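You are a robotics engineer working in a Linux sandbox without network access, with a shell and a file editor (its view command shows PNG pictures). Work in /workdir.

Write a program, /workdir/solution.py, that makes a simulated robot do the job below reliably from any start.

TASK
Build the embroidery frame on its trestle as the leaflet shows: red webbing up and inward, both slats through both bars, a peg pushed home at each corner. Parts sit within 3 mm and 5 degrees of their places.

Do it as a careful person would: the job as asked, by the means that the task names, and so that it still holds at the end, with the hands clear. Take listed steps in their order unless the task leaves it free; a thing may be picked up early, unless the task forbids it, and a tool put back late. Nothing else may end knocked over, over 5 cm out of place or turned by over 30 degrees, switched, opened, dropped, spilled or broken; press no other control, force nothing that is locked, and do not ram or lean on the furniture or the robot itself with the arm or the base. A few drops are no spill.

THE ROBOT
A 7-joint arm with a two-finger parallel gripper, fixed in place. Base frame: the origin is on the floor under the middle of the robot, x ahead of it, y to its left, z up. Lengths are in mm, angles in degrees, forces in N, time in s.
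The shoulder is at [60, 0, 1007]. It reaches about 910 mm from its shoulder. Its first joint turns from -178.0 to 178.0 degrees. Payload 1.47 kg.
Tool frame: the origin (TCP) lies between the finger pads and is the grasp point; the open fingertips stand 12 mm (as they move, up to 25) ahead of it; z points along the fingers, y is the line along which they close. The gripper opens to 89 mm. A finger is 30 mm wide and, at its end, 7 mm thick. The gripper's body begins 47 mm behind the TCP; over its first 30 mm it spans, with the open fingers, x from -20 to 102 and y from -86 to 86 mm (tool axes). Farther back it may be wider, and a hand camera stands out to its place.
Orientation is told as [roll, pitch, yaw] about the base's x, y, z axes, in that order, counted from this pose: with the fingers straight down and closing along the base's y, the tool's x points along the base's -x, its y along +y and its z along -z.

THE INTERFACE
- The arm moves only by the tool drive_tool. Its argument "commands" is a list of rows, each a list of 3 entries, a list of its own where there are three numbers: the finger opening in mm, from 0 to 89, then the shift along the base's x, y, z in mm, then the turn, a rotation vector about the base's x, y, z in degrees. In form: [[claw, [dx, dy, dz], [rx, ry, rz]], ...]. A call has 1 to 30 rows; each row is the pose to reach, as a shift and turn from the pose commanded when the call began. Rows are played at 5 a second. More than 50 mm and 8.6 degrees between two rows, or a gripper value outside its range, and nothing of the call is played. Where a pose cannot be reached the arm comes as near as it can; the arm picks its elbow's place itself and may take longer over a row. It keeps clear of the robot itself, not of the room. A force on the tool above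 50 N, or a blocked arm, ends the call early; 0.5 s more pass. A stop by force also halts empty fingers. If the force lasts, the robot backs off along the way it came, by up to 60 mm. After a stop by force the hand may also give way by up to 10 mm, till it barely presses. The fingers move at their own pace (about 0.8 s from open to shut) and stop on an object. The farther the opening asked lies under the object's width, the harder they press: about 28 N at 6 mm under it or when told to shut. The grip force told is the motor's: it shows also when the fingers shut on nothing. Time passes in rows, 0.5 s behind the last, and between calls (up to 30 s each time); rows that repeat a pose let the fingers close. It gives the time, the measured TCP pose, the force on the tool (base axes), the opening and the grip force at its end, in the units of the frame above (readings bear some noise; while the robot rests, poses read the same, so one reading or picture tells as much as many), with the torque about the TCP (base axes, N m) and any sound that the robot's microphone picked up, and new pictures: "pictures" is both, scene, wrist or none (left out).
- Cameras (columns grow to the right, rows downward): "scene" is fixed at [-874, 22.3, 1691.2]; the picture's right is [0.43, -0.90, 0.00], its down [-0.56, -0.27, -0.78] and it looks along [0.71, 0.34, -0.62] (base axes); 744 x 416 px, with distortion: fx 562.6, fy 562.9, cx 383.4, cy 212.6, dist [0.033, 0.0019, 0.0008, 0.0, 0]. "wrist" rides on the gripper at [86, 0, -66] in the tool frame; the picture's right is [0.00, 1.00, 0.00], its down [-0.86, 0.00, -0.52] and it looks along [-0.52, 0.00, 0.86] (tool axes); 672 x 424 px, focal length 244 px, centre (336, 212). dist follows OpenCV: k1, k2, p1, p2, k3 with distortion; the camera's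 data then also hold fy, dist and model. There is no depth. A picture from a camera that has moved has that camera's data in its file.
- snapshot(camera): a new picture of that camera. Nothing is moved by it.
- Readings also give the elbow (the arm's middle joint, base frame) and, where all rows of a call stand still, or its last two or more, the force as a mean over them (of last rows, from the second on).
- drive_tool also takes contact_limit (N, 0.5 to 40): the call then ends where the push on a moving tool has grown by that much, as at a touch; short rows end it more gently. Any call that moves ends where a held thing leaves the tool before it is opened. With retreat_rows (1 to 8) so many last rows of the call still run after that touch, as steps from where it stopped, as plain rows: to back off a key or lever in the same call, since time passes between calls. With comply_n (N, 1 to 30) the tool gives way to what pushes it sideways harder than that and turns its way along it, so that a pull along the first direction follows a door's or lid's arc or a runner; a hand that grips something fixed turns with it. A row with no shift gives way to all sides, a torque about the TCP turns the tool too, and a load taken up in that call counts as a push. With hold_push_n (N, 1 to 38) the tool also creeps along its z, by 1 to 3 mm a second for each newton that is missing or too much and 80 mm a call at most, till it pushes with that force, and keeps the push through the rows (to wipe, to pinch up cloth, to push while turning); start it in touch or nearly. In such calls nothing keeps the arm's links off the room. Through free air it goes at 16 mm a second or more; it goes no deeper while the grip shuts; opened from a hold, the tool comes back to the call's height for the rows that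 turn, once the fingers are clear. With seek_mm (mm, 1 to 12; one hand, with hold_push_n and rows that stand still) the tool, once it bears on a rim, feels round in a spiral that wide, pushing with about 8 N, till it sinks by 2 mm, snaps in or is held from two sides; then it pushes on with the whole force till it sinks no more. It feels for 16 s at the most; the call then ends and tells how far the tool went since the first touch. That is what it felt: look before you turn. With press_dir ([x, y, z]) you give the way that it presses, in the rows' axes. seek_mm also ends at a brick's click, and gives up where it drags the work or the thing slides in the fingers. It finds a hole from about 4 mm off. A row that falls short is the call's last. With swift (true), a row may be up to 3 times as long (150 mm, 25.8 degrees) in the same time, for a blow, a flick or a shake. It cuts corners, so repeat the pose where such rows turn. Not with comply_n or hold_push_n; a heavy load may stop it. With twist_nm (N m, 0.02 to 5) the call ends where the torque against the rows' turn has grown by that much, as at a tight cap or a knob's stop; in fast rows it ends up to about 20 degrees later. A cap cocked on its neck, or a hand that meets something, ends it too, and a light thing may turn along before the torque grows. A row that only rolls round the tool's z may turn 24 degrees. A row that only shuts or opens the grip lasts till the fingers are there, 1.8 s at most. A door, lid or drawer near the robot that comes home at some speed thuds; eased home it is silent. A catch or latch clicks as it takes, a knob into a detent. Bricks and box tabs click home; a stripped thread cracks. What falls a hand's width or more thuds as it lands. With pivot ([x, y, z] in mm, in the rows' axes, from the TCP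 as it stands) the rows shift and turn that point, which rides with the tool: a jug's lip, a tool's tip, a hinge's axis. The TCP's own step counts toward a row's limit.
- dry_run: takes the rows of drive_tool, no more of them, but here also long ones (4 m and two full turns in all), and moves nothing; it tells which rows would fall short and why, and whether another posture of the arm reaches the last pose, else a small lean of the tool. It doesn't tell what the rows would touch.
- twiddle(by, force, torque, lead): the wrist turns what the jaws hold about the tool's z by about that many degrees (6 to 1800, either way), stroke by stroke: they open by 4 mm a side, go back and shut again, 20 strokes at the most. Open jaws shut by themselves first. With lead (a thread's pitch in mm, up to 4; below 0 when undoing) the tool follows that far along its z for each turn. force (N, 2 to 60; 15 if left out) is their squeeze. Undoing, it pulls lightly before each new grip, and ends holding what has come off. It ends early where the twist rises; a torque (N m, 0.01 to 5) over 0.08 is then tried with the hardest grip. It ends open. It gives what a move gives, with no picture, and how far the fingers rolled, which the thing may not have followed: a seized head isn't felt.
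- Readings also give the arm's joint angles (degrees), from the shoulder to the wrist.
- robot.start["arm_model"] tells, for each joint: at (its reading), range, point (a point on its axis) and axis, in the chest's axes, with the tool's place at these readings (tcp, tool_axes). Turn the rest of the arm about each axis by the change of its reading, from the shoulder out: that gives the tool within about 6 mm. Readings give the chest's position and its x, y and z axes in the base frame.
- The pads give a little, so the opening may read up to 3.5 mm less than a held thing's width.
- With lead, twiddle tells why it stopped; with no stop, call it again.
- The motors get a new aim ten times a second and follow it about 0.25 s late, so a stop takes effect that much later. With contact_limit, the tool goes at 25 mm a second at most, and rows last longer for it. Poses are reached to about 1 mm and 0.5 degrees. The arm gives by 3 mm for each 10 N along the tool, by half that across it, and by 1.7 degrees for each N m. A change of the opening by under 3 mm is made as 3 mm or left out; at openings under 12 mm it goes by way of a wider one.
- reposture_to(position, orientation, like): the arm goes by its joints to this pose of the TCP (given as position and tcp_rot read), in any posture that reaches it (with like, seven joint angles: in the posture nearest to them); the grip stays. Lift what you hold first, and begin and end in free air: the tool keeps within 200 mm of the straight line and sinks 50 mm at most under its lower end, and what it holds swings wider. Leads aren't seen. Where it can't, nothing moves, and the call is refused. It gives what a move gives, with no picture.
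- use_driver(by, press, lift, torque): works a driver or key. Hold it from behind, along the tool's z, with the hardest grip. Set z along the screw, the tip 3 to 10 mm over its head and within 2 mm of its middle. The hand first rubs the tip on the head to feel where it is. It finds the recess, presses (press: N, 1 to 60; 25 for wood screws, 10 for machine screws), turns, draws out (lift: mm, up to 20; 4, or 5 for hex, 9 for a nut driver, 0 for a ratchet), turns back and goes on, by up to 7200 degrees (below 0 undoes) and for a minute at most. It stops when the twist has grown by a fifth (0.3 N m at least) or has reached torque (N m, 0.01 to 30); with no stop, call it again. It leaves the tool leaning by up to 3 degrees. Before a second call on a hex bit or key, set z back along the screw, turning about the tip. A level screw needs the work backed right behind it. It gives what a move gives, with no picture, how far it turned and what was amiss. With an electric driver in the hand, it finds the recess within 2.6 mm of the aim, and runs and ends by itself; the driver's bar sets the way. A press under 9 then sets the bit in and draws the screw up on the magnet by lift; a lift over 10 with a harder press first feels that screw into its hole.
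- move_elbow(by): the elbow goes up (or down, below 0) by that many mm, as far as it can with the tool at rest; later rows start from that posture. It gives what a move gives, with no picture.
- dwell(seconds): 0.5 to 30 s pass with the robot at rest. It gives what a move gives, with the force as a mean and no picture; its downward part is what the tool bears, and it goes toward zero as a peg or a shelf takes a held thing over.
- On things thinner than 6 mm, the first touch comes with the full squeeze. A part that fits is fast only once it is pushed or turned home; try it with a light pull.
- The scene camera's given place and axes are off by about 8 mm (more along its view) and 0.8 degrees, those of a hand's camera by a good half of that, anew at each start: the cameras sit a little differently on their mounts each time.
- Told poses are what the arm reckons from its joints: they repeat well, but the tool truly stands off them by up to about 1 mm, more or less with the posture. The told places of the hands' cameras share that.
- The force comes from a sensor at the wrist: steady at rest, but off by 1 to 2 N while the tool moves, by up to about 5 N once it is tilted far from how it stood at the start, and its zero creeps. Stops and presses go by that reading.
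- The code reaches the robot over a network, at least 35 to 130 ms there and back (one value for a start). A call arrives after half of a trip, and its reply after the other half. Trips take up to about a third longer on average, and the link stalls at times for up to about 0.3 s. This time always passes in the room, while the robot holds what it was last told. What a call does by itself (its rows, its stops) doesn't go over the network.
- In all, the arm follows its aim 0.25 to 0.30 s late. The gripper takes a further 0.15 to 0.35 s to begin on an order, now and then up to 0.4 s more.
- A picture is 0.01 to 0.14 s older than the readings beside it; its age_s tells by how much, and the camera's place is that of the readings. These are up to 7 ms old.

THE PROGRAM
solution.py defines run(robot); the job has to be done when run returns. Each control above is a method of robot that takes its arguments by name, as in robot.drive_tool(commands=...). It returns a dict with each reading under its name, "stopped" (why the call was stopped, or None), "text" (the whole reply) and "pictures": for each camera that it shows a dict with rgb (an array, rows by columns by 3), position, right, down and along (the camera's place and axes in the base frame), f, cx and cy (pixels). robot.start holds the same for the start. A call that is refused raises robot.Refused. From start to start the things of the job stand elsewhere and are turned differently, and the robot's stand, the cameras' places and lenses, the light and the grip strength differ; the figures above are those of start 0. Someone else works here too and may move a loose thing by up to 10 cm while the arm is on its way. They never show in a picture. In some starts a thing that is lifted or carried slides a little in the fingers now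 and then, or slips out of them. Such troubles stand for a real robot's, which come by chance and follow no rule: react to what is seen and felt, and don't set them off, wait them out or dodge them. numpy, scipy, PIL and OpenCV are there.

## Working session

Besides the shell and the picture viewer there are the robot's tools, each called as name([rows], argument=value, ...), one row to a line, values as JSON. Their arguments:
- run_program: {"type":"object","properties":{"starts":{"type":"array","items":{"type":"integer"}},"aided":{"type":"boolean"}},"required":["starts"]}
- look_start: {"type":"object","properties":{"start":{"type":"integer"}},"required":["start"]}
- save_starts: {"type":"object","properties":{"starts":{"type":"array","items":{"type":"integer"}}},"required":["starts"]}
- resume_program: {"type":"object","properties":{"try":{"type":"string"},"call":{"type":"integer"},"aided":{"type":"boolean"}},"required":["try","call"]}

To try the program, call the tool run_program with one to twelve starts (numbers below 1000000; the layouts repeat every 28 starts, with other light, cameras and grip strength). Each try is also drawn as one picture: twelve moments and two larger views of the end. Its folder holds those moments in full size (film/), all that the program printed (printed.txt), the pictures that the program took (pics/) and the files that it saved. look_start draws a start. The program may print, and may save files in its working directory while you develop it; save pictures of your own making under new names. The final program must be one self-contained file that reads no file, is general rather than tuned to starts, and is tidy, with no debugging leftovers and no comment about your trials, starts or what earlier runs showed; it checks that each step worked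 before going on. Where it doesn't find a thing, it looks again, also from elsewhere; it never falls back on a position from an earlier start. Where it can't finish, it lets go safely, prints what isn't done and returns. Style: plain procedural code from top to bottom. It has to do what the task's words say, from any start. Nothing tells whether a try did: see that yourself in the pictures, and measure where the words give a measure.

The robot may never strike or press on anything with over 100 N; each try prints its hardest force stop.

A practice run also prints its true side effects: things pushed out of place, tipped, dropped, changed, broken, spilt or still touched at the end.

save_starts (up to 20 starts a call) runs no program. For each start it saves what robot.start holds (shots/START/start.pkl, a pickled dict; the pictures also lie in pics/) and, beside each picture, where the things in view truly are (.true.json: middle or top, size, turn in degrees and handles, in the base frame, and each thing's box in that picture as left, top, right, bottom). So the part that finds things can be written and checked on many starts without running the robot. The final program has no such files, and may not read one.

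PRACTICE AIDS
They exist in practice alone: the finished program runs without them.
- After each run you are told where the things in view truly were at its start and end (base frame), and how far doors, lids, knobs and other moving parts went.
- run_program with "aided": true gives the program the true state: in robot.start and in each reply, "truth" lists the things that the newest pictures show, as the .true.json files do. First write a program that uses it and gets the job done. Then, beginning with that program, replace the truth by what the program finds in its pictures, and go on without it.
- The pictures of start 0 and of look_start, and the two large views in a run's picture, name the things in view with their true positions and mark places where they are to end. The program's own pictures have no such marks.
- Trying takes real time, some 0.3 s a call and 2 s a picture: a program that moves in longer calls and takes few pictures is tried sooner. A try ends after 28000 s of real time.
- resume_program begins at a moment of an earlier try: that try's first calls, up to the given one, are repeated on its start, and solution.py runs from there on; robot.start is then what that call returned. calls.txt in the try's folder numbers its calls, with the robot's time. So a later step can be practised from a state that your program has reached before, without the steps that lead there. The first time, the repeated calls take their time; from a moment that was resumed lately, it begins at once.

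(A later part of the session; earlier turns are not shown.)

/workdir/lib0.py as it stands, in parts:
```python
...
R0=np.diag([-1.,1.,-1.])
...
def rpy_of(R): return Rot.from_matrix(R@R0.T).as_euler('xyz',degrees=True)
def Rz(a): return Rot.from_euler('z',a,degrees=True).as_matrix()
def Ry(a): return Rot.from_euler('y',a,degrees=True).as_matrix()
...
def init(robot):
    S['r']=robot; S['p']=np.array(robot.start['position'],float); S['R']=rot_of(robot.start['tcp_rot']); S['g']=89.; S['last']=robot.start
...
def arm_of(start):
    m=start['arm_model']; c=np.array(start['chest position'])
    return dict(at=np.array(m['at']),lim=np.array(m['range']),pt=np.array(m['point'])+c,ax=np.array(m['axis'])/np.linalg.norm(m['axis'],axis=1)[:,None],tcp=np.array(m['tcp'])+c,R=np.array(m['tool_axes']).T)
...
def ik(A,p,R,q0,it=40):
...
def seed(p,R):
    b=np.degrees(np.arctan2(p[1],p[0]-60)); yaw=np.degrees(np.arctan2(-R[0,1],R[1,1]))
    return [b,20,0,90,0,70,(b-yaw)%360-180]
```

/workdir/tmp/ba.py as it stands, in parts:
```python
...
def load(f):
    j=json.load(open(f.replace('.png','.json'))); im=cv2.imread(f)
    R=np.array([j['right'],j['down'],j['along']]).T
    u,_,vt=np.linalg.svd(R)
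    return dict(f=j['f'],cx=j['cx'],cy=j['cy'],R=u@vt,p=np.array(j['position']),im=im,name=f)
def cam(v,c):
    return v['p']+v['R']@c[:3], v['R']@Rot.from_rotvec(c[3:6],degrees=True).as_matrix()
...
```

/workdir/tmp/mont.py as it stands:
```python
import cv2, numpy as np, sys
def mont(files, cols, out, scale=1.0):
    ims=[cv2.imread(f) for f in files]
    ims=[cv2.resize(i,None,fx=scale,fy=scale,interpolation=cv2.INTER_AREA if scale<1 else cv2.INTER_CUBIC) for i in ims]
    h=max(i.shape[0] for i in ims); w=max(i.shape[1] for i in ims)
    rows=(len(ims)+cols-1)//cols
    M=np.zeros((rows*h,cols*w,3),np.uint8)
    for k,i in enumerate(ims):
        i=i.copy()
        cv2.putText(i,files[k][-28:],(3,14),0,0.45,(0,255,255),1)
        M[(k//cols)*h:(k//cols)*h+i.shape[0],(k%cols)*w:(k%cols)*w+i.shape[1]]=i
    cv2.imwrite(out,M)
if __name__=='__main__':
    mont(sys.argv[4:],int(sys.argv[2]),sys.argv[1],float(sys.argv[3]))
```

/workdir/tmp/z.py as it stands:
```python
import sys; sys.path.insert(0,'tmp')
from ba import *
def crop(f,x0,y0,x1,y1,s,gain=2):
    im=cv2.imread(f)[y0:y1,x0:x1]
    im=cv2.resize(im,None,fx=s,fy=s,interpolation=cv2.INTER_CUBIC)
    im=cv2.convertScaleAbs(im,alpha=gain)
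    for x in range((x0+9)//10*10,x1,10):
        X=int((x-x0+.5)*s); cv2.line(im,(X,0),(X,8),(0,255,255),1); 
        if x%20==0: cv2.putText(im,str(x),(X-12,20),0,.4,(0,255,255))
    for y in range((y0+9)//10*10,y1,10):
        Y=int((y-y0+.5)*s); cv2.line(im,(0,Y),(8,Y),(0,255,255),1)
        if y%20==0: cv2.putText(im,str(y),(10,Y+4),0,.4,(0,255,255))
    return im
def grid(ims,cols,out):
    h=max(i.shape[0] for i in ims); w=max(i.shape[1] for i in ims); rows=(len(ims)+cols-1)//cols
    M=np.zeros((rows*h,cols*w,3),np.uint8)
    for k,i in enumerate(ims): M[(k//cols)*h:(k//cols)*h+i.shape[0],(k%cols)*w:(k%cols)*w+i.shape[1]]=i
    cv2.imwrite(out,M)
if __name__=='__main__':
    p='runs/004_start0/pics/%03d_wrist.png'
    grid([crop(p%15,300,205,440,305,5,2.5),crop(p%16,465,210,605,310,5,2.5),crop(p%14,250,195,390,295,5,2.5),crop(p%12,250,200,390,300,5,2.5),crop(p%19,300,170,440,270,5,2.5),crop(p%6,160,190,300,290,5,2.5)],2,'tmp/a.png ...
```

View /workdir/tmp/a.png

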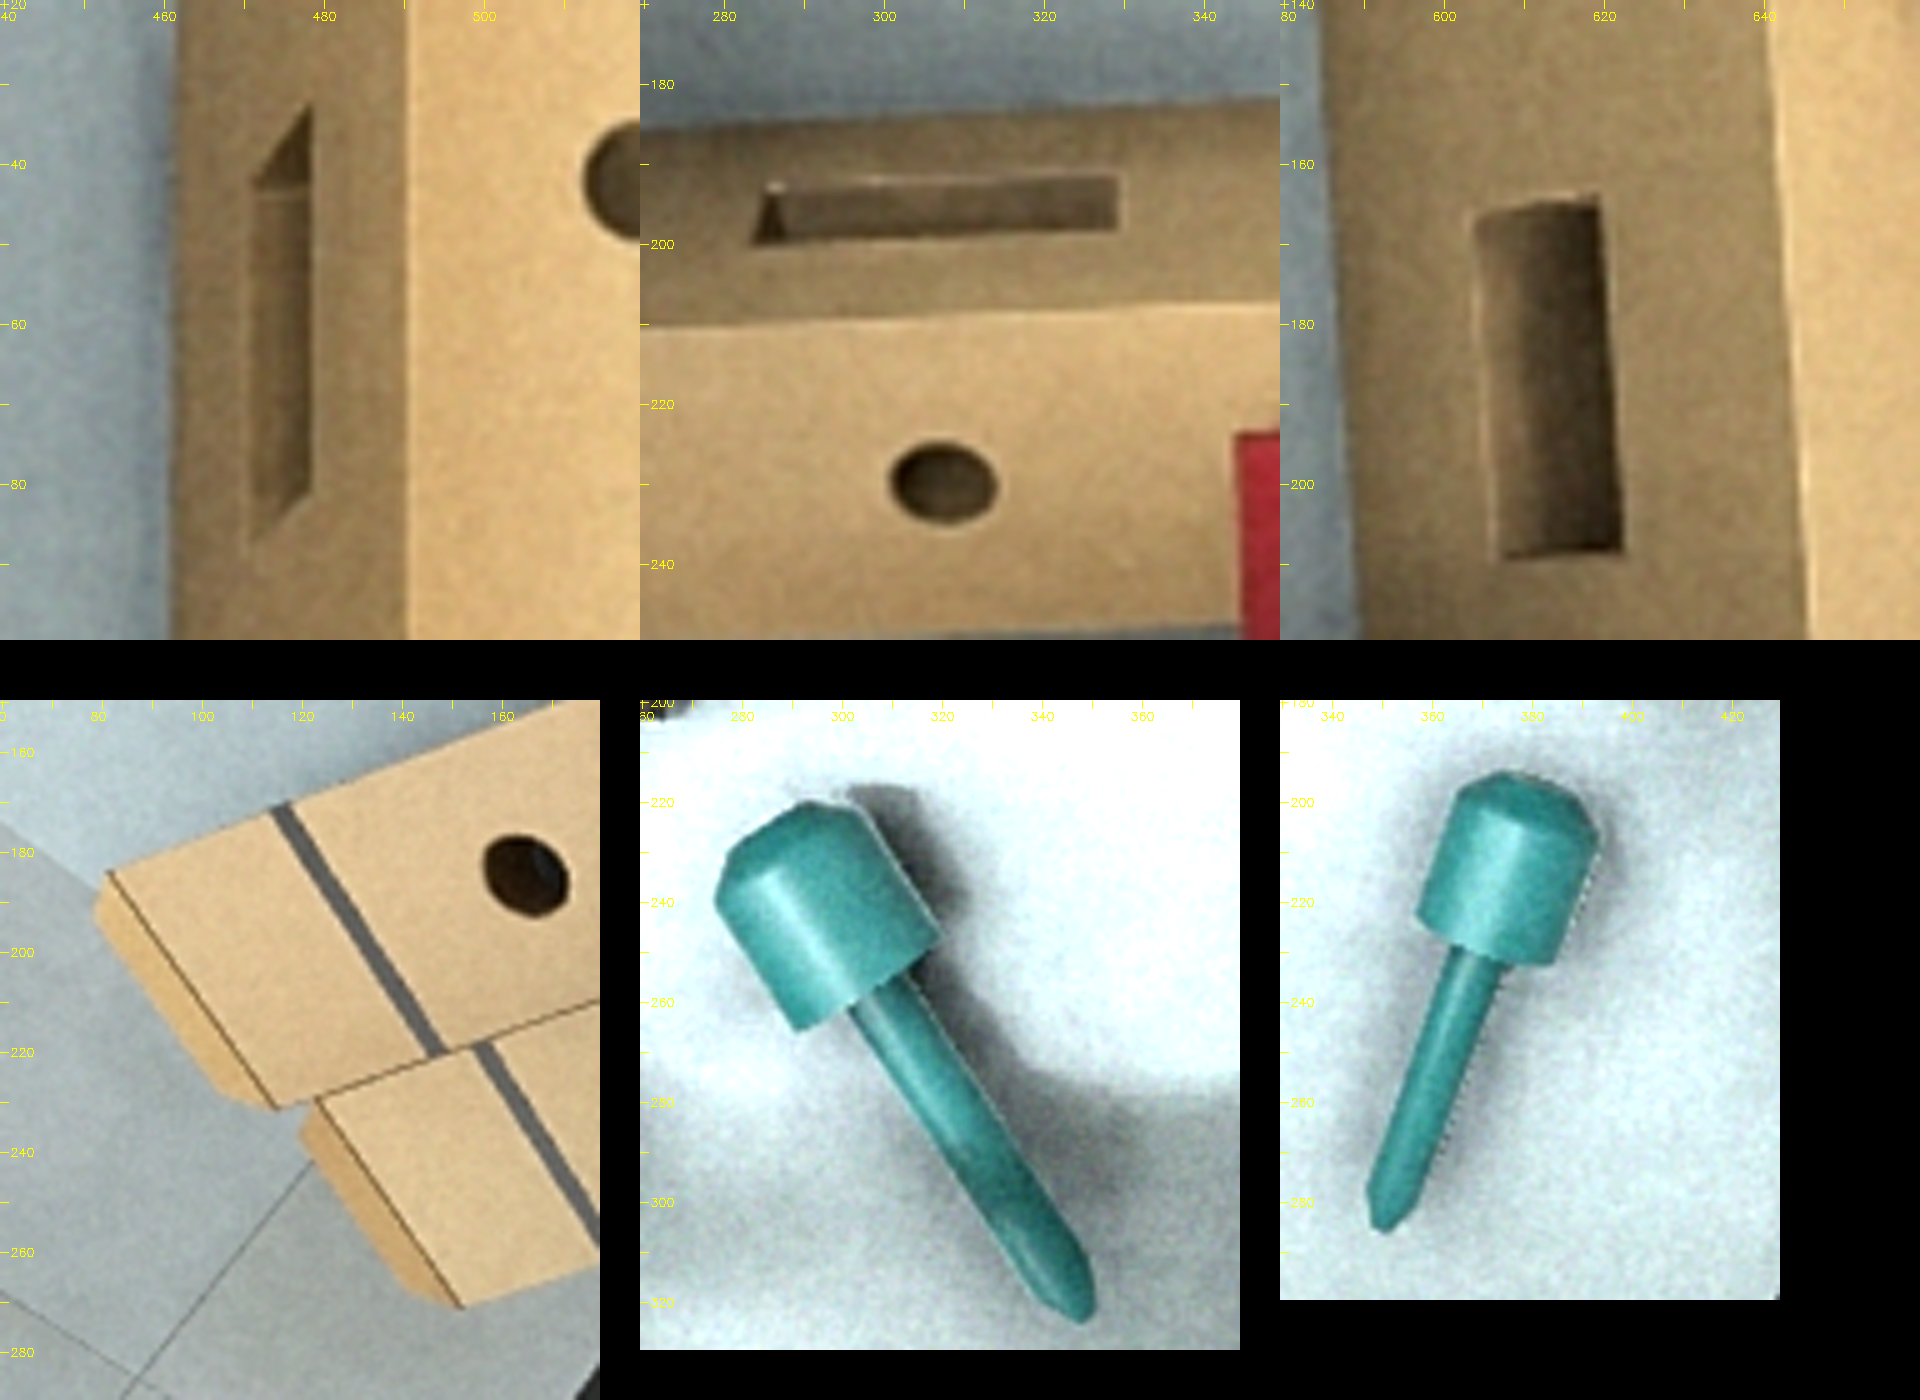

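```bash
cd /workdir
cat lib0.py > solution.py; cat >> solution.py <<'E'
def run(robot):
    init(robot); A=arm_of(robot.start)
    T=robot.start['truth']
    bars=[t for t in T if t['name']=='frame bar']; sl=[t for t in T if t['name']=='frame slat']
    a=0 if abs((bars[0]['yaw']+90)%180-90)<20 else -45
    c=np.mean([t['centre'] for t in sl],0)+Rz(a)@[245,0,0]; c[2]=740
    print(a,c)
    def look(cam,head,pitch):
        R=Rz(head+a)@Ry(-(pitch-31.1))@R0
        p=c+Rz(a)@np.array(cam)-R@np.array([86,0,-66.])
        q,e=ik(A,p,R,seed(p,R))
        try:
            r=robot.reposture_to(position=list(p),orientation=list(rpy_of(R)),like=list(q))
        except robot.Refused as x:
            print('refused',x); return
        robot.snapshot(camera='wrist')
        print(cam,head,pitch,(np.array(r['position'])-p).round(1),r['joint angles'],q.round(0).tolist(),round(e,2), r['clock'],r['stopped'])
    look([0,0,480],-90,0)
    look([0,50,300],-90,10)
    look([90,0,270],180,25)
    look([-90,0,270],0,25)
    look([-240,0,300],-90,5)
    look([260,20,300],-90,0)
    look([430,0,380],-110,0)
E
```

```text
(no output)
```

run_program(starts=[1,2,3,4,5,6,7,8,9,10,11,12], aided=true)

```text
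start 1: the program ran to its end; ended at 15 s after 13 calls; force stops 0; side effects: none; picture: runs/005_start1/film.png
truly, at the start (base frame, mm): frame bar middle [283.0, 521.0, 755.0], turned -2.0 degrees; frame slat middle [-234.0, 493.0, 755.0], turned 75.0 degrees; frame bar middle [381.0, 534.0, 755.0], turned -171.0 degrees; frame slat middle [-172.0, 477.0, 755.0], turned 75.0 degrees; corner peg middle [542.0, 399.0, 747.0], turned 143.0 degrees; corner peg middle [596.0, 419.0, 747.0], turned -11.0 degrees; corner peg middle [580.0, 470.0, 747.0], turned -86.0 degrees; corner peg middle [382.0, 752.0, 747.0], turned 32.0 degrees; corner peg block middle [480.0, 486.0, 755.0], turned 0.0 degrees
truly, at the end (base frame, mm): frame bar middle [283.0, 521.0, 755.0], turned -2.0 degrees; frame slat middle [-234.0, 493.0, 755.0], turned 75.0 degrees; frame bar middle [381.0, 534.0, 755.0], turned -171.0 degrees; frame slat middle [-172.0, 477.0, 755.0], turned 75.0 degrees; corner peg middle [542.0, 399.0, 747.0], turned 143.0 degrees; corner peg middle [596.0, 419.0, 747.0], turned -11.0 degrees; corner peg middle [580.0, 470.0, 747.0], turned -86.0 degrees; corner peg middle [382.0, 752.0, 747.0], turned 32.0 degrees; corner peg block middle [480.0, 486.0, 755.0], turned 0.0 degrees
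0 [ 42. 485. 740.]
[0, 0, 480] -90 0 [-0.1  0.1 -0.4] [90.6, -29.3, 1.8, 131.6, -0.2, 46.6, 2.3] [93.0, -29.0, 0.0, 132.0, -2.0, 47.0, 4.0] 0.03 3.1 None
[0, 50, 300] -90 10 [ 0.2 -0.7 -0.8] [87.8, -9.5, 4.6, 138.3, -0.7, 30.1, 3.0] [92.0, -9.0, 0.0, 138.0, -2.0, 30.0, 4.0] 0.01 4.3 None
[90, 0, 270] 180 25 [ 0.1 -0.5 -0.4] [82.6, 5.0, 11.0, 116.6, -8.2, 59.1, 98.0] [93.0, 5.0, -0.0, 117.0, -7.0, 59.0, 97.0] 0.01 7.0 None
[-90, 0, 270] 0 25 [-0.5  0.  -0.2] [78.8, 5.0, 12.6, 116.7, 5.7, 58.5, -91.8] [91.0, 5.0, 0.0, 117.0, 7.0, 58.0, -93.0] 0.01 11.5 None
refused it found no way there; nothing moved
[260, 20, 300] -90 0 [0.3 0.3 0.4] [60.2, -1.3, -0.1, 133.1, 37.3, 25.2, -60.7] [60.0, -1.0, 0.0, 133.0, 37.0, 25.0, -61.0] 0.0 13.0 None
[430, 0, 380] -110 0 [-1.4  0.4  0.3] [51.9, 5.1, -6.4, 113.1, 22.6, 35.2, -40.0] [45.0, 5.0, 0.0, 113.0, 22.0, 35.0, -40.0] 0.0 15.0 None

start 2: the program ran to its end; ended at 21 s after 14 calls; force stops 0; side effects: none; picture: runs/005_start2/film.png
truly, at the start (base frame, mm): frame bar middle [520.0, 350.0, 755.0], turned -60.0 degrees; frame slat middle [162.0, 624.0, 755.0], turned 58.0 degrees; frame bar middle [610.0, 278.0, 755.0], turned -44.0 degrees; frame slat middle [216.0, 590.0, 755.0], turned 58.0 degrees; corner peg middle [558.0, 44.0, 747.0], turned 71.0 degrees; corner peg middle [635.0, 236.0, 747.0], turned 131.0 degrees; corner peg middle [761.0, 270.0, 747.0], turned 66.0 degrees; corner peg middle [798.0, 168.0, 747.0], turned 70.0 degrees; corner peg block middle [648.0, 181.0, 755.0], turned -45.0 degrees
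truly, at the end (base frame, mm): frame bar middle [520.0, 350.0, 755.0], turned -60.0 degrees; frame slat middle [162.0, 624.0, 755.0], turned 58.0 degrees; frame bar middle [610.0, 278.0, 755.0], turned -44.0 degrees; frame slat middle [216.0, 590.0, 755.0], turned 58.0 degrees; corner peg middle [558.0, 44.0, 747.0], turned 71.0 degrees; corner peg middle [635.0, 236.0, 747.0], turned 131.0 degrees; corner peg middle [761.0, 270.0, 747.0], turned 66.0 degrees; corner peg middle [798.0, 168.0, 747.0], turned 70.0 degrees; corner peg block middle [648.0, 181.0, 755.0], turned -45.0 degrees
-45 [362.24116139 433.75883861 740.        ]
[0, 0, 480] -90 0 [-0.3  0.3  0. ] [58.0, -20.0, 0.4, 124.0, -9.6, 46.2, 18.3] [58.0, -20.0, 0.0, 124.0, -9.0, 46.0, 18.0] 0.0 4.1 None
[0, 50, 300] -90 10 [-0.3 -0.3 -0.3] [56.0, -1.3, 0.2, 129.3, -7.5, 31.4, 16.8] [56.0, -1.0, -0.0, 129.0, -8.0, 32.0, 17.0] 0.0 5.3 None
[90, 0, 270] 180 25 [ 0.  -0.4 -0.5] [58.2, 13.2, -2.2, 105.9, -6.1, 62.1, 103.9] [56.0, 13.0, -0.0, 106.0, -7.0, 62.0, 104.0] 0.0 7.9 None
[-90, 0, 270] 0 25 [ 0.1 -0.2 -0.1] [50.1, 12.2, 4.3, 107.6, 5.9, 59.1, -83.6] [54.0, 12.0, 0.0, 107.0, 7.0, 60.0, -84.0] 0.0 12.5 None
[-240, 0, 300] -90 5 [0.3 0.5 0.3] [80.7, 10.0, 3.6, 115.9, -28.5, 37.1, 59.6] [85.0, 10.0, -1.0, 116.0, -28.0, 36.0, 59.0] 0.01 16.1 None
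[260, 20, 300] -90 0 [ 0.3 -0.1  0.1] [38.3, -1.6, -12.4, 134.9, 29.6, 19.4, -44.8] [26.0, -2.0, 0.0, 135.0, 30.0, 19.0, -45.0] 0.01 19.1 None
[430, 0, 380] -110 0 [-0.7  1.2  0.3] [29.0, 0.9, -19.3, 119.1, 16.3, 30.7, -27.5] [9.0, 1.0, 0.0, 119.0, 16.0, 31.0, -27.0] 0.0 21.4 None

start 3: the program ran to its end; ended at 15 s after 13 calls; force stops 0; side effects: none; picture: runs/005_start3/film.png
truly, at the start (base frame, mm): frame bar middle [223.0, 584.0, 755.0], turned 3.0 degrees; frame slat middle [-251.0, 550.0, 755.0], turned 103.0 degrees; frame bar middle [286.0, 596.0, 755.0], turned 1.0 degrees; frame slat middle [-188.0, 564.0, 755.0], turned 103.0 degrees; corner peg middle [468.0, 581.0, 747.0], turned 110.0 degrees; corner peg middle [422.0, 532.0, 748.0], turned 172.0 degrees; corner peg middle [337.0, 651.0, 747.0], turned 177.0 degrees; corner peg middle [294.0, 799.0, 747.0], turned -2.0 degrees; corner peg block middle [380.0, 586.0, 755.0], turned 0.0 degrees
truly, at the end (base frame, mm): frame bar middle [223.0, 584.0, 755.0], turned 3.0 degrees; frame slat middle [-251.0, 550.0, 755.0], turned 103.0 degrees; frame bar middle [286.0, 596.0, 755.0], turned 1.0 degrees; frame slat middle [-188.0, 564.0, 755.0], turned 103.0 degrees; corner peg middle [468.0, 581.0, 747.0], turned 110.0 degrees; corner peg middle [422.0, 532.0, 748.0], turned 172.0 degrees; corner peg middle [337.0, 651.0, 747.0], turned 177.0 degrees; corner peg middle [294.0, 799.0, 747.0], turned -2.0 degrees; corner peg block middle [380.0, 586.0, 755.0], turned 0.0 degrees
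0 [ 25.5 557.  740. ]
[0, 0, 480] -90 0 [-0.  -0.2  0.1] [91.1, -14.9, 3.1, 119.5, -1.9, 44.5, 5.2] [95.0, -15.0, 0.0, 120.0, -3.0, 44.0, 6.0] 0.0 2.9 None
[0, 50, 300] -90 10 [-0.3  0.5 -0.1] [88.6, 4.0, 5.4, 123.2, -3.5, 31.8, 6.4] [94.0, 4.0, -0.0, 123.0, -3.0, 32.0, 6.0] 0.0 4.2 None
[90, 0, 270] 180 25 [-0.   0.1 -0.2] [95.2, 18.6, -0.7, 98.4, -6.6, 63.7, 97.5] [95.0, 19.0, -0.0, 98.0, -7.0, 64.0, 98.0] 0.03 7.0 None
[-90, 0, 270] 0 25 [0.3 0.3 0.1] [92.4, 18.3, 0.1, 99.0, 6.8, 62.6, -90.8] [92.0, 18.0, 0.0, 99.0, 7.0, 63.0, -91.0] 0.04 11.6 None
refused it found no way there; nothing moved
[260, 20, 300] -90 0 [ 0.3 -0.2 -0.3] [62.6, 8.3, 3.1, 122.3, 31.1, 23.8, -50.6] [65.0, 8.0, 1.0, 122.0, 31.0, 24.0, -50.0] 0.0 13.5 None
[430, 0, 380] -110 0 [ 0.5 -0.  -0.1] [50.1, 13.1, 1.7, 103.6, 16.0, 34.6, -29.0] [51.0, 13.0, 1.0, 104.0, 16.0, 35.0, -29.0] 0.0 15.1 None

start 4: the program ran to its end; ended at 21 s after 14 calls; force stops 0; side effects: none; picture: runs/005_start4/film.png
truly, at the start (base frame, mm): frame bar middle [551.0, 337.0, 755.0], turned -56.0 degrees; frame slat middle [162.0, 636.0, 755.0], turned 62.0 degrees; frame bar middle [584.0, 245.0, 755.0], turned -45.0 degrees; frame slat middle [219.0, 606.0, 755.0], turned 62.0 degrees; corner peg middle [699.0, 50.0, 747.0], turned 53.0 degrees; corner peg middle [593.0, 185.0, 747.0], turned 135.0 degrees; corner peg middle [707.0, 170.0, 747.0], turned 119.0 degrees; corner peg middle [762.0, 306.0, 747.0], turned -153.0 degrees
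truly, at the end (base frame, mm): frame bar middle [551.0, 337.0, 755.0], turned -56.0 degrees; frame slat middle [162.0, 636.0, 755.0], turned 62.0 degrees; frame bar middle [584.0, 245.0, 755.0], turned -45.0 degrees; frame slat middle [219.0, 606.0, 755.0], turned 62.0 degrees; corner peg middle [699.0, 50.0, 747.0], turned 53.0 degrees; corner peg middle [593.0, 185.0, 747.0], turned 135.0 degrees; corner peg middle [707.0, 170.0, 747.0], turned 119.0 degrees; corner peg middle [762.0, 306.0, 747.0], turned -153.0 degrees; corner peg block middle [653.0, 172.0, 755.0], turned -41.0 degrees
-45 [363.74116139 447.75883861 740.        ]
[0, 0, 480] -90 0 [-0.1  0.3 -0.4] [58.1, -17.5, 1.1, 121.8, -9.9, 45.8, 19.2] [59.0, -18.0, 0.0, 122.0, -10.0, 46.0, 19.0] 0.0 3.9 None
[0, 50, 300] -90 10 [0.1 0.1 0.5] [55.9, 1.1, 1.1, 126.3, -8.3, 32.3, 18.2] [57.0, 1.0, -0.0, 126.0, -8.0, 32.0, 18.0] 0.0 5.2 None
[90, 0, 270] 180 25 [-0.2 -0.2  0.1] [59.8, 15.6, -3.1, 102.4, -5.9, 63.5, 104.5] [57.0, 16.0, -0.0, 102.0, -7.0, 63.0, 105.0] 0.0 7.9 None
[-90, 0, 270] 0 25 [-0.1 -0.2 -0.2] [53.1, 14.8, 1.8, 104.1, 6.6, 60.4, -83.6] [55.0, 15.0, 0.0, 104.0, 7.0, 60.0, -84.0] 0.0 12.5 None
[-240, 0, 300] -90 5 [ 0.4 -0.2  0.5] [86.1, 12.2, -2.1, 113.3, -26.7, 36.7, 57.9] [85.0, 12.0, -1.0, 113.0, -27.0, 37.0, 59.0] 0.0 16.2 None
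[260, 20, 300] -90 0 [ 0.5 -0.5  0.3] [40.6, -0.3, -13.2, 133.7, 29.0, 19.0, -42.7] [27.0, -0.0, 0.0, 134.0, 29.0, 19.0, -43.0] 0.01 19.3 None
[430, 0, 380] -110 0 [-0.1 -0.2  0.1] [31.5, 1.9, -20.6, 118.1, 15.5, 30.7, -25.2] [11.0, 2.0, 0.0, 118.0, 14.0, 31.0, -24.0] 0.0 20.9 None

start 5: the program ran to its end; ended at 20 s after 14 calls; force stops 0; side effects: none; picture: runs/005_start5/film.png
truly, at the start (base frame, mm): frame bar middle [554.0, 356.0, 755.0], turned -61.0 degrees; frame slat middle [167.0, 729.0, 755.0], turned 29.0 degrees; frame bar middle [584.0, 245.0, 755.0], turned -45.0 degrees; frame slat middle [198.0, 673.0, 755.0], turned 29.0 degrees; corner peg middle [572.0, 165.0, 747.0], turned -42.0 degrees; corner peg middle [586.0, 88.0, 770.0], turned -61.0 degrees; corner peg middle [668.0, 238.0, 747.0], turned 126.0 degrees; corner peg middle [777.0, 391.0, 747.0], turned -62.0 degrees; corner peg block middle [606.0, 99.0, 755.0], turned -61.0 degrees
truly, at the end (base frame, mm): frame bar middle [554.0, 356.0, 755.0], turned -61.0 degrees; frame bar middle [584.0, 245.0, 755.0], turned -45.0 degrees; corner peg middle [572.0, 165.0, 747.0], turned -42.0 degrees; corner peg middle [586.0, 88.0, 770.0], turned -61.0 degrees; corner peg middle [668.0, 238.0, 747.0], turned 126.0 degrees; corner peg middle [777.0, 391.0, 747.0], turned -62.0 degrees; corner peg block middle [606.0, 99.0, 755.0], turned -61.0 degrees
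-45 [355.74116139 527.75883861 740.        ]
[0, 0, 480] -90 0 [-0.1  0.4  0.1] [64.9, -4.6, 0.1, 108.7, -13.9, 47.0, 26.6] [65.0, -5.0, -0.0, 109.0, -14.0, 47.0, 27.0] 0.03 4.1 None
[0, 50, 300] -90 10 [0.  0.2 0.4] [61.9, 12.7, 0.5, 111.4, -10.5, 36.0, 24.6] [63.0, 13.0, -0.0, 111.0, -10.0, 36.0, 25.0] 0.0 5.3 None
[90, 0, 270] 180 25 [ 0.8 -0.2 -0.1] [62.5, 28.6, -1.0, 83.3, -5.5, 69.9, 108.6] [62.0, 29.0, -0.0, 83.0, -6.0, 70.0, 109.0] 0.0 8.0 None
[-90, 0, 270] 0 25 [-0.1  0.  -0.1] [56.2, 27.1, 4.4, 86.4, 4.5, 65.0, -76.7] [60.0, 27.0, 0.0, 86.0, 6.0, 65.0, -78.0] 0.05 12.6 None
[-240, 0, 300] -90 5 [ 0.   0.3 -0.2] [87.1, 26.9, -1.0, 92.1, -24.4, 43.4, 56.5] [87.0, 27.0, -1.0, 92.0, -24.0, 43.0, 56.0] 0.0 16.1 None
[260, 20, 300] -90 0 [0.  0.  0.1] [32.2, 5.3, 3.2, 128.2, 17.7, 16.3, -25.2] [35.0, 5.0, 0.0, 128.0, 17.0, 17.0, -25.0] 0.01 18.6 None
[430, 0, 380] -110 0 [ 1.  -2.1  0.2] [25.6, 4.2, -6.3, 115.7, 6.7, 29.3, -10.3] [20.0, 4.0, 0.0, 116.0, 6.0, 29.0, -10.0] 0.0 19.8 None

start 6: the program ran to its end; ended at 21 s after 14 calls; force stops 0; side effects: none; picture: runs/005_start6/film.png
truly, at the start (base frame, mm): frame bar middle [584.0, 134.0, 755.0], turned -51.0 degrees; frame slat middle [257.0, 497.0, 755.0], turned 22.0 degrees; frame bar middle [654.0, 104.0, 755.0], turned -45.0 degrees; frame slat middle [281.0, 437.0, 755.0], turned 22.0 degrees; corner peg middle [671.0, -59.0, 747.0], turned -2.0 degrees; corner peg middle [612.0, -24.0, 747.0], turned 176.0 degrees; corner peg middle [848.0, 34.0, 747.0], turned -164.0 degrees
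truly, at the end (base frame, mm): frame bar middle [584.0, 134.0, 755.0], turned -51.0 degrees; frame slat middle [257.0, 497.0, 755.0], turned 22.0 degrees; frame bar middle [654.0, 104.0, 755.0], turned -45.0 degrees; frame slat middle [281.0, 437.0, 755.0], turned 22.0 degrees; corner peg middle [671.0, -59.0, 747.0], turned -2.0 degrees; corner peg middle [612.0, -24.0, 747.0], turned 176.0 degrees; corner peg middle [848.0, 34.0, 747.0], turned -164.0 degrees; corner peg middle [755.0, 170.0, 747.0], turned -27.0 degrees; corner peg block middle [755.0, 86.0, 755.0], turned -48.0 degrees
-45 [442.24116139 293.75883861 740.        ]
[0, 0, 480] -90 0 [ 0.1  0.3 -0.5] [34.2, -29.7, 0.5, 131.7, 7.7, 47.5, -14.0] [35.0, -30.0, -0.0, 132.0, 7.0, 47.0, -13.0] 0.03 3.9 None
[0, 50, 300] -90 10 [-0.4 -0.3  0.2] [33.7, -10.0, 3.0, 138.7, 6.9, 30.6, -13.6] [37.0, -10.0, -0.0, 139.0, 6.0, 31.0, -13.0] 0.02 5.1 None
[90, 0, 270] 180 25 [ 0.5 -0.3 -0. ] [29.5, 3.9, 9.3, 118.1, -7.9, 57.4, 88.1] [39.0, 4.0, -0.0, 118.0, -7.0, 58.0, 87.0] 0.01 7.9 None
[-90, 0, 270] 0 25 [-0.1  0.  -0.5] [31.6, 4.7, 4.9, 116.7, 6.4, 59.7, -101.8] [36.0, 5.0, 0.0, 117.0, 7.0, 60.0, -102.0] 0.01 12.5 None
[-240, 0, 300] -90 5 [-0.3 -0.2  0. ] [64.9, -12.5, 4.8, 143.2, -22.2, 27.0, 42.8] [69.0, -12.0, 0.0, 143.0, -23.0, 27.0, 44.0] 0.0 16.1 None
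[260, 20, 300] -90 0 [ 0.2 -0.4  0.3] [5.7, 6.1, -0.1, 123.0, 38.7, 32.0, -69.1] [5.0, 6.0, 1.0, 123.0, 38.0, 32.0, -69.0] 0.03 19.3 None
[430, 0, 380] -110 0 [ 0.3 -0.1 -0.1] [-7.1, 15.8, 1.0, 98.7, 24.1, 40.8, -46.3] [-7.0, 16.0, 1.0, 99.0, 24.0, 41.0, -46.0] 0.0 20.6 None

start 7: the program ran to its end; ended at 15 s after 13 calls; force stops 0; side effects: none; picture: runs/005_start7/film.png
truly, at the start (base frame, mm): frame bar middle [323.0, 462.0, 755.0], turned 1.0 degrees; frame slat middle [-232.0, 463.0, 755.0], turned 114.0 degrees; frame bar middle [387.0, 433.0, 755.0], turned 1.0 degrees; frame slat middle [-174.0, 489.0, 755.0], turned 114.0 degrees; corner peg middle [578.0, 291.0, 747.0], turned 84.0 degrees; corner peg middle [463.0, 460.0, 770.0], turned 7.0 degrees; corner peg middle [539.0, 383.0, 747.0], turned 15.0 degrees; corner peg middle [586.0, 412.0, 747.0], turned -15.0 degrees; slat rest middle [-203.0, 476.0, 746.0], turned 24.0 degrees; leaflet middle [20.0, 791.0, 873.0], turned -1.0 degrees
truly, at the end (base frame, mm): frame bar middle [323.0, 462.0, 755.0], turned 1.0 degrees; frame slat middle [-232.0, 463.0, 755.0], turned 114.0 degrees; frame bar middle [387.0, 433.0, 755.0], turned 1.0 degrees; frame slat middle [-174.0, 489.0, 755.0], turned 114.0 degrees; corner peg middle [578.0, 291.0, 747.0], turned 84.0 degrees; corner peg middle [463.0, 460.0, 770.0], turned 7.0 degrees; corner peg middle [539.0, 383.0, 747.0], turned 15.0 degrees; corner peg middle [586.0, 412.0, 747.0], turned -15.0 degrees; corner peg block middle [461.0, 482.0, 755.0], turned 7.0 degrees
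0 [ 42. 476. 740.]
[0, 0, 480] -90 0 [-0.  -0.6 -0.3] [91.0, -31.2, 1.6, 132.9, -0.5, 47.3, 2.6] [93.0, -31.0, 0.0, 133.0, -2.0, 47.0, 4.0] 0.05 2.5 None
[0, 50, 300] -90 10 [-0.4 -0.4 -0.7] [88.5, -11.2, 4.0, 140.1, -0.2, 30.0, 2.6] [92.0, -11.0, 0.0, 140.0, -2.0, 30.0, 4.0] 0.01 3.9 None
[90, 0, 270] 180 25 [ 0.2  0.2 -0. ] [81.2, 3.4, 12.3, 118.5, -7.8, 58.7, 97.3] [93.0, 3.0, -0.0, 119.0, -7.0, 59.0, 97.0] 0.01 6.7 None
[-90, 0, 270] 0 25 [-0.3 -0.4 -0.1] [83.9, 3.1, 7.2, 119.0, 6.8, 58.0, -92.6] [91.0, 3.0, 0.0, 119.0, 7.0, 58.0, -93.0] 0.01 11.4 None
refused it found no way there; nothing moved
[260, 20, 300] -90 0 [-0.1  0.2 -0.1] [64.9, -2.6, -5.4, 134.4, 36.7, 25.6, -60.7] [59.0, -3.0, 0.0, 135.0, 38.0, 25.0, -61.0] 0.0 13.1 None
[430, 0, 380] -110 0 [-1.3  0.6  0.6] [41.8, 3.9, 3.2, 114.5, 22.0, 34.9, -40.5] [44.0, 4.0, 0.0, 114.0, 22.0, 35.0, -41.0] 0.0 14.5 None

start 8: the program ran to its end; ended at 21 s after 14 calls; force stops 0; side effects: none; picture: runs/005_start8/film.png
truly, at the start (base frame, mm): frame bar middle [483.0, 327.0, 755.0], turned -54.0 degrees; frame slat middle [112.0, 643.0, 755.0], turned 47.0 degrees; frame bar middle [586.0, 221.0, 755.0], turned -48.0 degrees; frame slat middle [159.0, 599.0, 755.0], turned 47.0 degrees; corner peg middle [598.0, 27.0, 747.0], turned -2.0 degrees; corner peg middle [705.0, 62.0, 747.0], turned 70.0 degrees; corner peg middle [655.0, 103.0, 747.0], turned 160.0 degrees; corner peg middle [735.0, 257.0, 747.0], turned -162.0 degrees; slat rest middle [136.0, 621.0, 746.0], turned -43.0 degrees
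truly, at the end (base frame, mm): frame bar middle [483.0, 327.0, 755.0], turned -54.0 degrees; frame slat middle [112.0, 643.0, 755.0], turned 47.0 degrees; frame bar middle [586.0, 221.0, 755.0], turned -48.0 degrees; frame slat middle [159.0, 599.0, 755.0], turned 47.0 degrees; corner peg middle [598.0, 27.0, 747.0], turned -2.0 degrees; corner peg middle [705.0, 62.0, 747.0], turned 70.0 degrees; corner peg middle [655.0, 103.0, 747.0], turned 160.0 degrees; corner peg middle [735.0, 257.0, 747.0], turned -162.0 degrees; corner peg block middle [612.0, 146.0, 755.0], turned -45.0 degrees
-45 [308.74116139 447.75883861 740.        ]
[0, 0, 480] -90 0 [-0.2  0.3  0.3] [63.1, -22.4, 2.8, 125.4, -12.9, 48.5, 26.9] [66.0, -22.0, 0.0, 126.0, -14.0, 48.0, 28.0] 0.01 3.7 None
[0, 50, 300] -90 10 [-0.2 -0.2 -0.1] [60.5, -3.9, 2.2, 131.9, -11.5, 32.3, 26.4] [63.0, -4.0, -0.0, 132.0, -12.0, 32.0, 27.0] 0.01 5.2 None
[90, 0, 270] 180 25 [-0.4 -0.3 -0. ] [60.1, 10.4, 2.1, 109.2, -7.0, 62.5, 110.5] [62.0, 10.0, -0.0, 109.0, -7.0, 62.0, 110.0] 0.0 7.8 None
[-90, 0, 270] 0 25 [0.1 0.  0.3] [53.1, 9.2, 7.1, 111.7, 6.0, 57.6, -78.0] [60.0, 9.0, 0.0, 112.0, 7.0, 58.0, -79.0] 0.0 12.4 None
[-240, 0, 300] -90 5 [-0.6  0.   0. ] [88.1, 12.0, 2.5, 112.8, -30.2, 40.2, 66.1] [91.0, 12.0, -1.0, 113.0, -29.0, 40.0, 65.0] 0.0 16.1 None
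[260, 20, 300] -90 0 [ 0.4 -0.3  0.6] [30.8, -9.3, 0.1, 143.9, 25.8, 16.7, -36.9] [31.0, -9.0, -1.0, 144.0, 26.0, 17.0, -37.0] 0.02 19.1 None
[430, 0, 380] -110 0 [ 0.4 -1.2  0.2] [17.2, -8.2, -4.8, 129.1, 11.8, 29.6, -21.3] [13.0, -8.0, -0.0, 129.0, 13.0, 29.0, -22.0] 0.02 20.4 None

start 9: the program ran to its end; ended at 21 s after 14 calls; force stops 0; side effects: none; picture: runs/005_start9/film.png
truly, at the start (base frame, mm): frame bar middle [553.0, 337.0, 755.0], turned -49.0 degrees; frame slat middle [156.0, 663.0, 755.0], turned 52.0 degrees; frame bar middle [592.0, 249.0, 755.0], turned -47.0 degrees; frame slat middle [206.0, 623.0, 755.0], turned 52.0 degrees; corner peg middle [616.0, 63.0, 747.0], turned 91.0 degrees; corner peg middle [761.0, 145.0, 747.0], turned -29.0 degrees; corner peg middle [708.0, 261.0, 770.0], turned -49.0 degrees; corner peg middle [817.0, 314.0, 747.0], turned 13.0 degrees
truly, at the end (base frame, mm): frame bar middle [553.0, 337.0, 755.0], turned -49.0 degrees; frame slat middle [156.0, 663.0, 755.0], turned 52.0 degrees; frame bar middle [592.0, 249.0, 755.0], turned -47.0 degrees; frame slat middle [206.0, 623.0, 755.0], turned 52.0 degrees; corner peg middle [616.0, 63.0, 747.0], turned 91.0 degrees; corner peg middle [761.0, 145.0, 747.0], turned -29.0 degrees; corner peg middle [708.0, 261.0, 770.0], turned -49.0 degrees; corner peg middle [817.0, 314.0, 747.0], turned 13.0 degrees; corner peg block middle [691.0, 246.0, 755.0], turned -49.0 degrees
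-45 [354.24116139 469.75883861 740.        ]
[0, 0, 480] -90 0 [ 0.  -0.2 -0.4] [63.1, -14.7, -1.2, 119.0, -12.2, 46.5, 23.1] [62.0, -15.0, 0.0, 119.0, -12.0, 46.0, 23.0] 0.0 4.1 None
[0, 50, 300] -90 10 [-0.5  0.  -0.4] [60.5, 3.6, -1.2, 123.4, -9.4, 32.9, 21.1] [59.0, 4.0, -0.0, 123.0, -9.0, 33.0, 21.0] 0.0 5.5 None
[90, 0, 270] 180 25 [0.6 0.2 0.2] [60.5, 18.0, -1.7, 99.0, -6.0, 64.3, 106.5] [59.0, 18.0, -0.0, 99.0, -6.0, 65.0, 107.0] 0.03 8.1 None
[-90, 0, 270] 0 25 [-0.   0.1  0.1] [54.3, 17.2, 2.9, 100.7, 5.9, 61.0, -80.9] [57.0, 17.0, 0.0, 101.0, 7.0, 61.0, -81.0] 0.05 12.7 None
[-240, 0, 300] -90 5 [-0.4 -0.3  0. ] [87.0, 16.0, -1.5, 108.0, -26.3, 38.7, 58.7] [86.0, 16.0, -1.0, 108.0, -27.0, 39.0, 59.0] 0.0 16.3 None
[260, 20, 300] -90 0 [-0.1 -0.2 -0.6] [39.3, -0.1, -9.0, 133.9, 25.3, 17.5, -37.1] [30.0, -0.0, 0.0, 134.0, 26.0, 18.0, -37.0] 0.01 19.1 None
[430, 0, 380] -110 0 [-0.2 -0.9  0. ] [30.1, 0.8, -16.6, 119.4, 12.6, 29.9, -20.8] [14.0, 1.0, 0.0, 119.0, 12.0, 30.0, -20.0] 0.0 20.7 None

start 10: the program ran to its end; ended at 15 s after 13 calls; force stops 0; side effects: none; picture: runs/005_start10/film.png
truly, at the start (base frame, mm): frame bar middle [308.0, 528.0, 755.0], turned 8.0 degrees; frame slat middle [-192.0, 502.0, 755.0], turned 79.0 degrees; frame bar middle [390.0, 486.0, 755.0], turned 0.0 degrees; frame slat middle [-129.0, 489.0, 755.0], turned 79.0 degrees; corner peg middle [344.0, 330.0, 747.0], turned 34.0 degrees; corner peg middle [546.0, 507.0, 747.0], turned 178.0 degrees; corner peg middle [438.0, 503.0, 747.0], turned 9.0 degrees; corner peg middle [448.0, 659.0, 747.0], turned 163.0 degrees; corner peg block middle [480.0, 486.0, 755.0], turned 0.0 degrees
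truly, at the end (base frame, mm): frame bar middle [308.0, 528.0, 755.0], turned 8.0 degrees; frame slat middle [-192.0, 502.0, 755.0], turned 79.0 degrees; frame bar middle [390.0, 486.0, 755.0], turned 0.0 degrees; frame slat middle [-129.0, 489.0, 755.0], turned 79.0 degrees; corner peg middle [344.0, 330.0, 747.0], turned 34.0 degrees; corner peg middle [546.0, 507.0, 747.0], turned 178.0 degrees; corner peg middle [438.0, 503.0, 747.0], turned 9.0 degrees; corner peg middle [448.0, 659.0, 747.0], turned 163.0 degrees; corner peg block middle [480.0, 486.0, 755.0], turned 0.0 degrees
0 [ 84.5 495.5 740. ]
[0, 0, 480] -90 0 [-0.5 -0.4  0.3] [87.1, -27.2, -0.7, 130.0, 2.1, 46.2, -4.7] [86.0, -27.0, -0.0, 130.0, 3.0, 46.0, -5.0] 0.02 3.4 None
[0, 50, 300] -90 10 [-0.  -0.  -0.3] [85.2, -7.3, 1.6, 136.0, 3.0, 30.4, -5.5] [87.0, -7.0, -0.0, 136.0, 2.0, 30.0, -5.0] 0.01 4.6 None
[90, 0, 270] 180 25 [ 0.1 -0.3 -0.2] [82.0, 6.7, 6.5, 114.5, -7.9, 58.8, 92.5] [88.0, 7.0, -0.0, 114.0, -7.0, 59.0, 92.0] 0.0 7.4 None
[-90, 0, 270] 0 25 [-0.2  0.  -0. ] [81.1, 6.9, 5.1, 114.0, 6.3, 59.6, -97.1] [86.0, 7.0, 0.0, 114.0, 7.0, 60.0, -98.0] 0.0 12.0 None
refused it found no way there; nothing moved
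[260, 20, 300] -90 0 [ 0.1 -0.4 -0.3] [62.2, 4.3, -6.3, 126.1, 38.7, 28.3, -64.9] [55.0, 4.0, 1.0, 126.0, 37.0, 28.0, -64.0] 0.0 13.7 None
[430, 0, 380] -110 0 [ 0.5 -1.   0. ] [42.5, 12.3, 0.4, 103.6, 22.3, 38.2, -41.5] [42.0, 12.0, 1.0, 104.0, 22.0, 38.0, -42.0] 0.0 15.2 None

start 11: the program ran to its end; ended at 19 s after 14 calls; force stops 0; side effects: none; picture: runs/005_start11/film.png
truly, at the start (base frame, mm): frame bar middle [298.0, 527.0, 755.0], turned -175.0 degrees; frame slat middle [-152.0, 531.0, 755.0], turned 99.0 degrees; frame bar middle [403.0, 538.0, 755.0], turned 174.0 degrees; frame slat middle [-89.0, 540.0, 755.0], turned 99.0 degrees; corner peg middle [531.0, 393.0, 747.0], turned -59.0 degrees; corner peg middle [537.0, 476.0, 747.0], turned 175.0 degrees; corner peg middle [537.0, 649.0, 747.0], turned -102.0 degrees; corner peg middle [588.0, 510.0, 747.0], turned -56.0 degrees; slat rest middle [-120.0, 535.0, 746.0], turned 9.0 degrees
truly, at the end (base frame, mm): frame bar middle [298.0, 527.0, 755.0], turned -175.0 degrees; frame slat middle [-152.0, 531.0, 755.0], turned 99.0 degrees; frame bar middle [403.0, 538.0, 755.0], turned 174.0 degrees; frame slat middle [-89.0, 540.0, 755.0], turned 99.0 degrees; corner peg middle [531.0, 393.0, 747.0], turned -59.0 degrees; corner peg middle [537.0, 476.0, 747.0], turned 175.0 degrees; corner peg middle [537.0, 649.0, 747.0], turned -102.0 degrees; corner peg middle [588.0, 510.0, 747.0], turned -56.0 degrees; corner peg block middle [480.0, 536.0, 755.0], turned 0.0 degrees
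0 [124.5 535.5 740. ]
[0, 0, 480] -90 0 [-0.4  0.2  0.5] [77.7, -18.3, 2.9, 122.6, 8.2, 45.2, -13.6] [81.0, -18.0, -0.0, 123.0, 7.0, 45.0, -12.0] 0.0 2.4 None
[0, 50, 300] -90 10 [ 0.2 -0.2 -0.6] [76.0, 0.7, 6.5, 127.1, 4.8, 31.5, -11.2] [82.0, 1.0, 0.0, 127.0, 5.0, 31.0, -12.0] 0.0 3.6 None
[90, 0, 270] 180 25 [ 0.4 -0.3 -0.4] [81.9, 14.5, 2.4, 104.4, -7.4, 60.7, 87.8] [84.0, 15.0, -0.0, 104.0, -7.0, 61.0, 88.0] 0.0 6.5 None
[-90, 0, 270] 0 25 [ 0.5 -0.1  0.3] [78.6, 15.1, 3.8, 103.2, 5.7, 62.6, -100.4] [82.0, 15.0, 0.0, 103.0, 7.0, 63.0, -101.0] 0.0 11.1 None
[-240, 0, 300] -90 5 [-0.6 -0.   0.5] [99.3, -2.8, 12.2, 133.3, -19.7, 26.3, 37.6] [112.0, -3.0, -0.0, 133.0, -21.0, 27.0, 39.0] 0.0 14.7 None
[260, 20, 300] -90 0 [ 0.2 -0.3  0.3] [54.1, 13.9, 0.3, 113.4, 35.3, 31.3, -62.8] [53.0, 14.0, 1.0, 113.0, 35.0, 31.0, -62.0] 0.02 17.6 None
[430, 0, 380] -110 0 [ 0.1  0.6 -0.2] [41.8, 23.6, 1.2, 87.9, 20.1, 42.3, -38.9] [42.0, 23.0, 1.0, 88.0, 20.0, 42.0, -39.0] 0.0 19.0 None

start 12: the program ran to its end; ended at 15 s after 13 calls; force stops 0; side effects: none; picture: runs/005_start12/film.png
truly, at the start (base frame, mm): frame bar middle [209.0, 581.0, 755.0], turned -10.0 degrees; frame slat middle [-285.0, 566.0, 755.0], turned 97.0 degrees; frame bar middle [290.0, 586.0, 755.0], turned 0.0 degrees; frame slat middle [-221.0, 574.0, 755.0], turned 97.0 degrees; corner peg middle [358.0, 443.0, 747.0], turned 39.0 degrees; corner peg middle [345.0, 550.0, 747.0], turned -172.0 degrees; corner peg middle [334.0, 620.0, 747.0], turned 179.0 degrees; corner peg middle [459.0, 634.0, 747.0], turned -176.0 degrees; slat rest middle [-253.0, 570.0, 746.0], turned 7.0 degrees
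truly, at the end (base frame, mm): frame bar middle [209.0, 581.0, 755.0], turned -10.0 degrees; frame bar middle [290.0, 586.0, 755.0], turned 0.0 degrees; corner peg middle [358.0, 443.0, 747.0], turned 39.0 degrees; corner peg middle [345.0, 550.0, 747.0], turned -172.0 degrees; corner peg middle [334.0, 620.0, 747.0], turned 179.0 degrees; corner peg middle [459.0, 634.0, 747.0], turned -176.0 degrees; corner peg block middle [380.0, 586.0, 755.0], turned 0.0 degrees
0 [ -8. 570. 740.]
[0, 0, 480] -90 0 [-0.1 -0.1 -0.6] [98.7, -11.6, 0.0, 116.4, -6.4, 44.6, 12.1] [99.0, -12.0, 0.0, 117.0, -6.0, 45.0, 12.0] 0.0 2.2 None
[0, 50, 300] -90 10 [-0.2  0.3 -0.2] [95.7, 6.9, 1.9, 119.5, -5.4, 32.7, 11.4] [98.0, 7.0, -0.0, 120.0, -5.0, 33.0, 11.0] 0.0 3.6 None
[90, 0, 270] 180 25 [0.3 0.1 0.2] [97.6, 21.8, 0.4, 93.7, -6.9, 65.5, 100.9] [98.0, 22.0, -0.0, 94.0, -7.0, 65.0, 101.0] 0.02 6.3 None
[-90, 0, 270] 0 25 [ 0.   0.2 -0.6] [91.4, 21.4, 5.2, 94.8, 4.6, 63.4, -85.8] [96.0, 21.0, 0.0, 95.0, 7.0, 63.0, -87.0] 0.03 10.9 None
refused it found no way there; nothing moved
[260, 20, 300] -90 0 [0.6 0.  0.6] [74.4, 8.0, -4.8, 122.9, 31.3, 22.4, -46.7] [69.0, 8.0, 1.0, 123.0, 29.0, 22.0, -44.0] 0.0 12.8 None
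[430, 0, 380] -110 0 [-1.3  0.6  0.3] [55.9, 11.2, -0.5, 106.3, 13.7, 33.2, -24.2] [55.0, 11.0, 0.0, 106.0, 14.0, 33.0, -24.0] 0.0 14.8 None
```

```bash
cd /workdir
python3 tmp/mont.py tmp/m1.png 3 0.9 $(for i in 1 2 3 4 5 6 7 8 9 10 11 12; do ls runs/005_start$i/pics/*wrist.png | sed -n 2p; done); python3 - <<'E'
import sys; sys.path.insert(0,'tmp')
from z import *
c,pts=pickle.load(open('tmp/cal0.pkl','rb'))
p='runs/004_start0/pics/%03d_wrist.png'
def tri(obs):
    A=np.zeros((3,3));b=np.zeros(3)
    for k,u,w in obs:
        v=load(p%k); q,R=cam(v,c); d=R@np.array([(u-336)/243.5,(w-212)/243.5,1]); d/=np.linalg.norm(d); M=np.eye(3)-np.outer(d,d); A+=M;b+=M@q
    print(np.linalg.solve(A,b))
s=2016/1876
tri([(41,815*s-672,1668*s-1696),(42,1556*s-1344,1666*s-1696)])
tri([(41,915*s-672,1732*s-1696),(42,1628*s-1344,1732*s-1696)])
E
```

```text
[-103.6901414   169.73140119  733.46298953]
[ 58.86586543  19.03166352 746.55396902]
```

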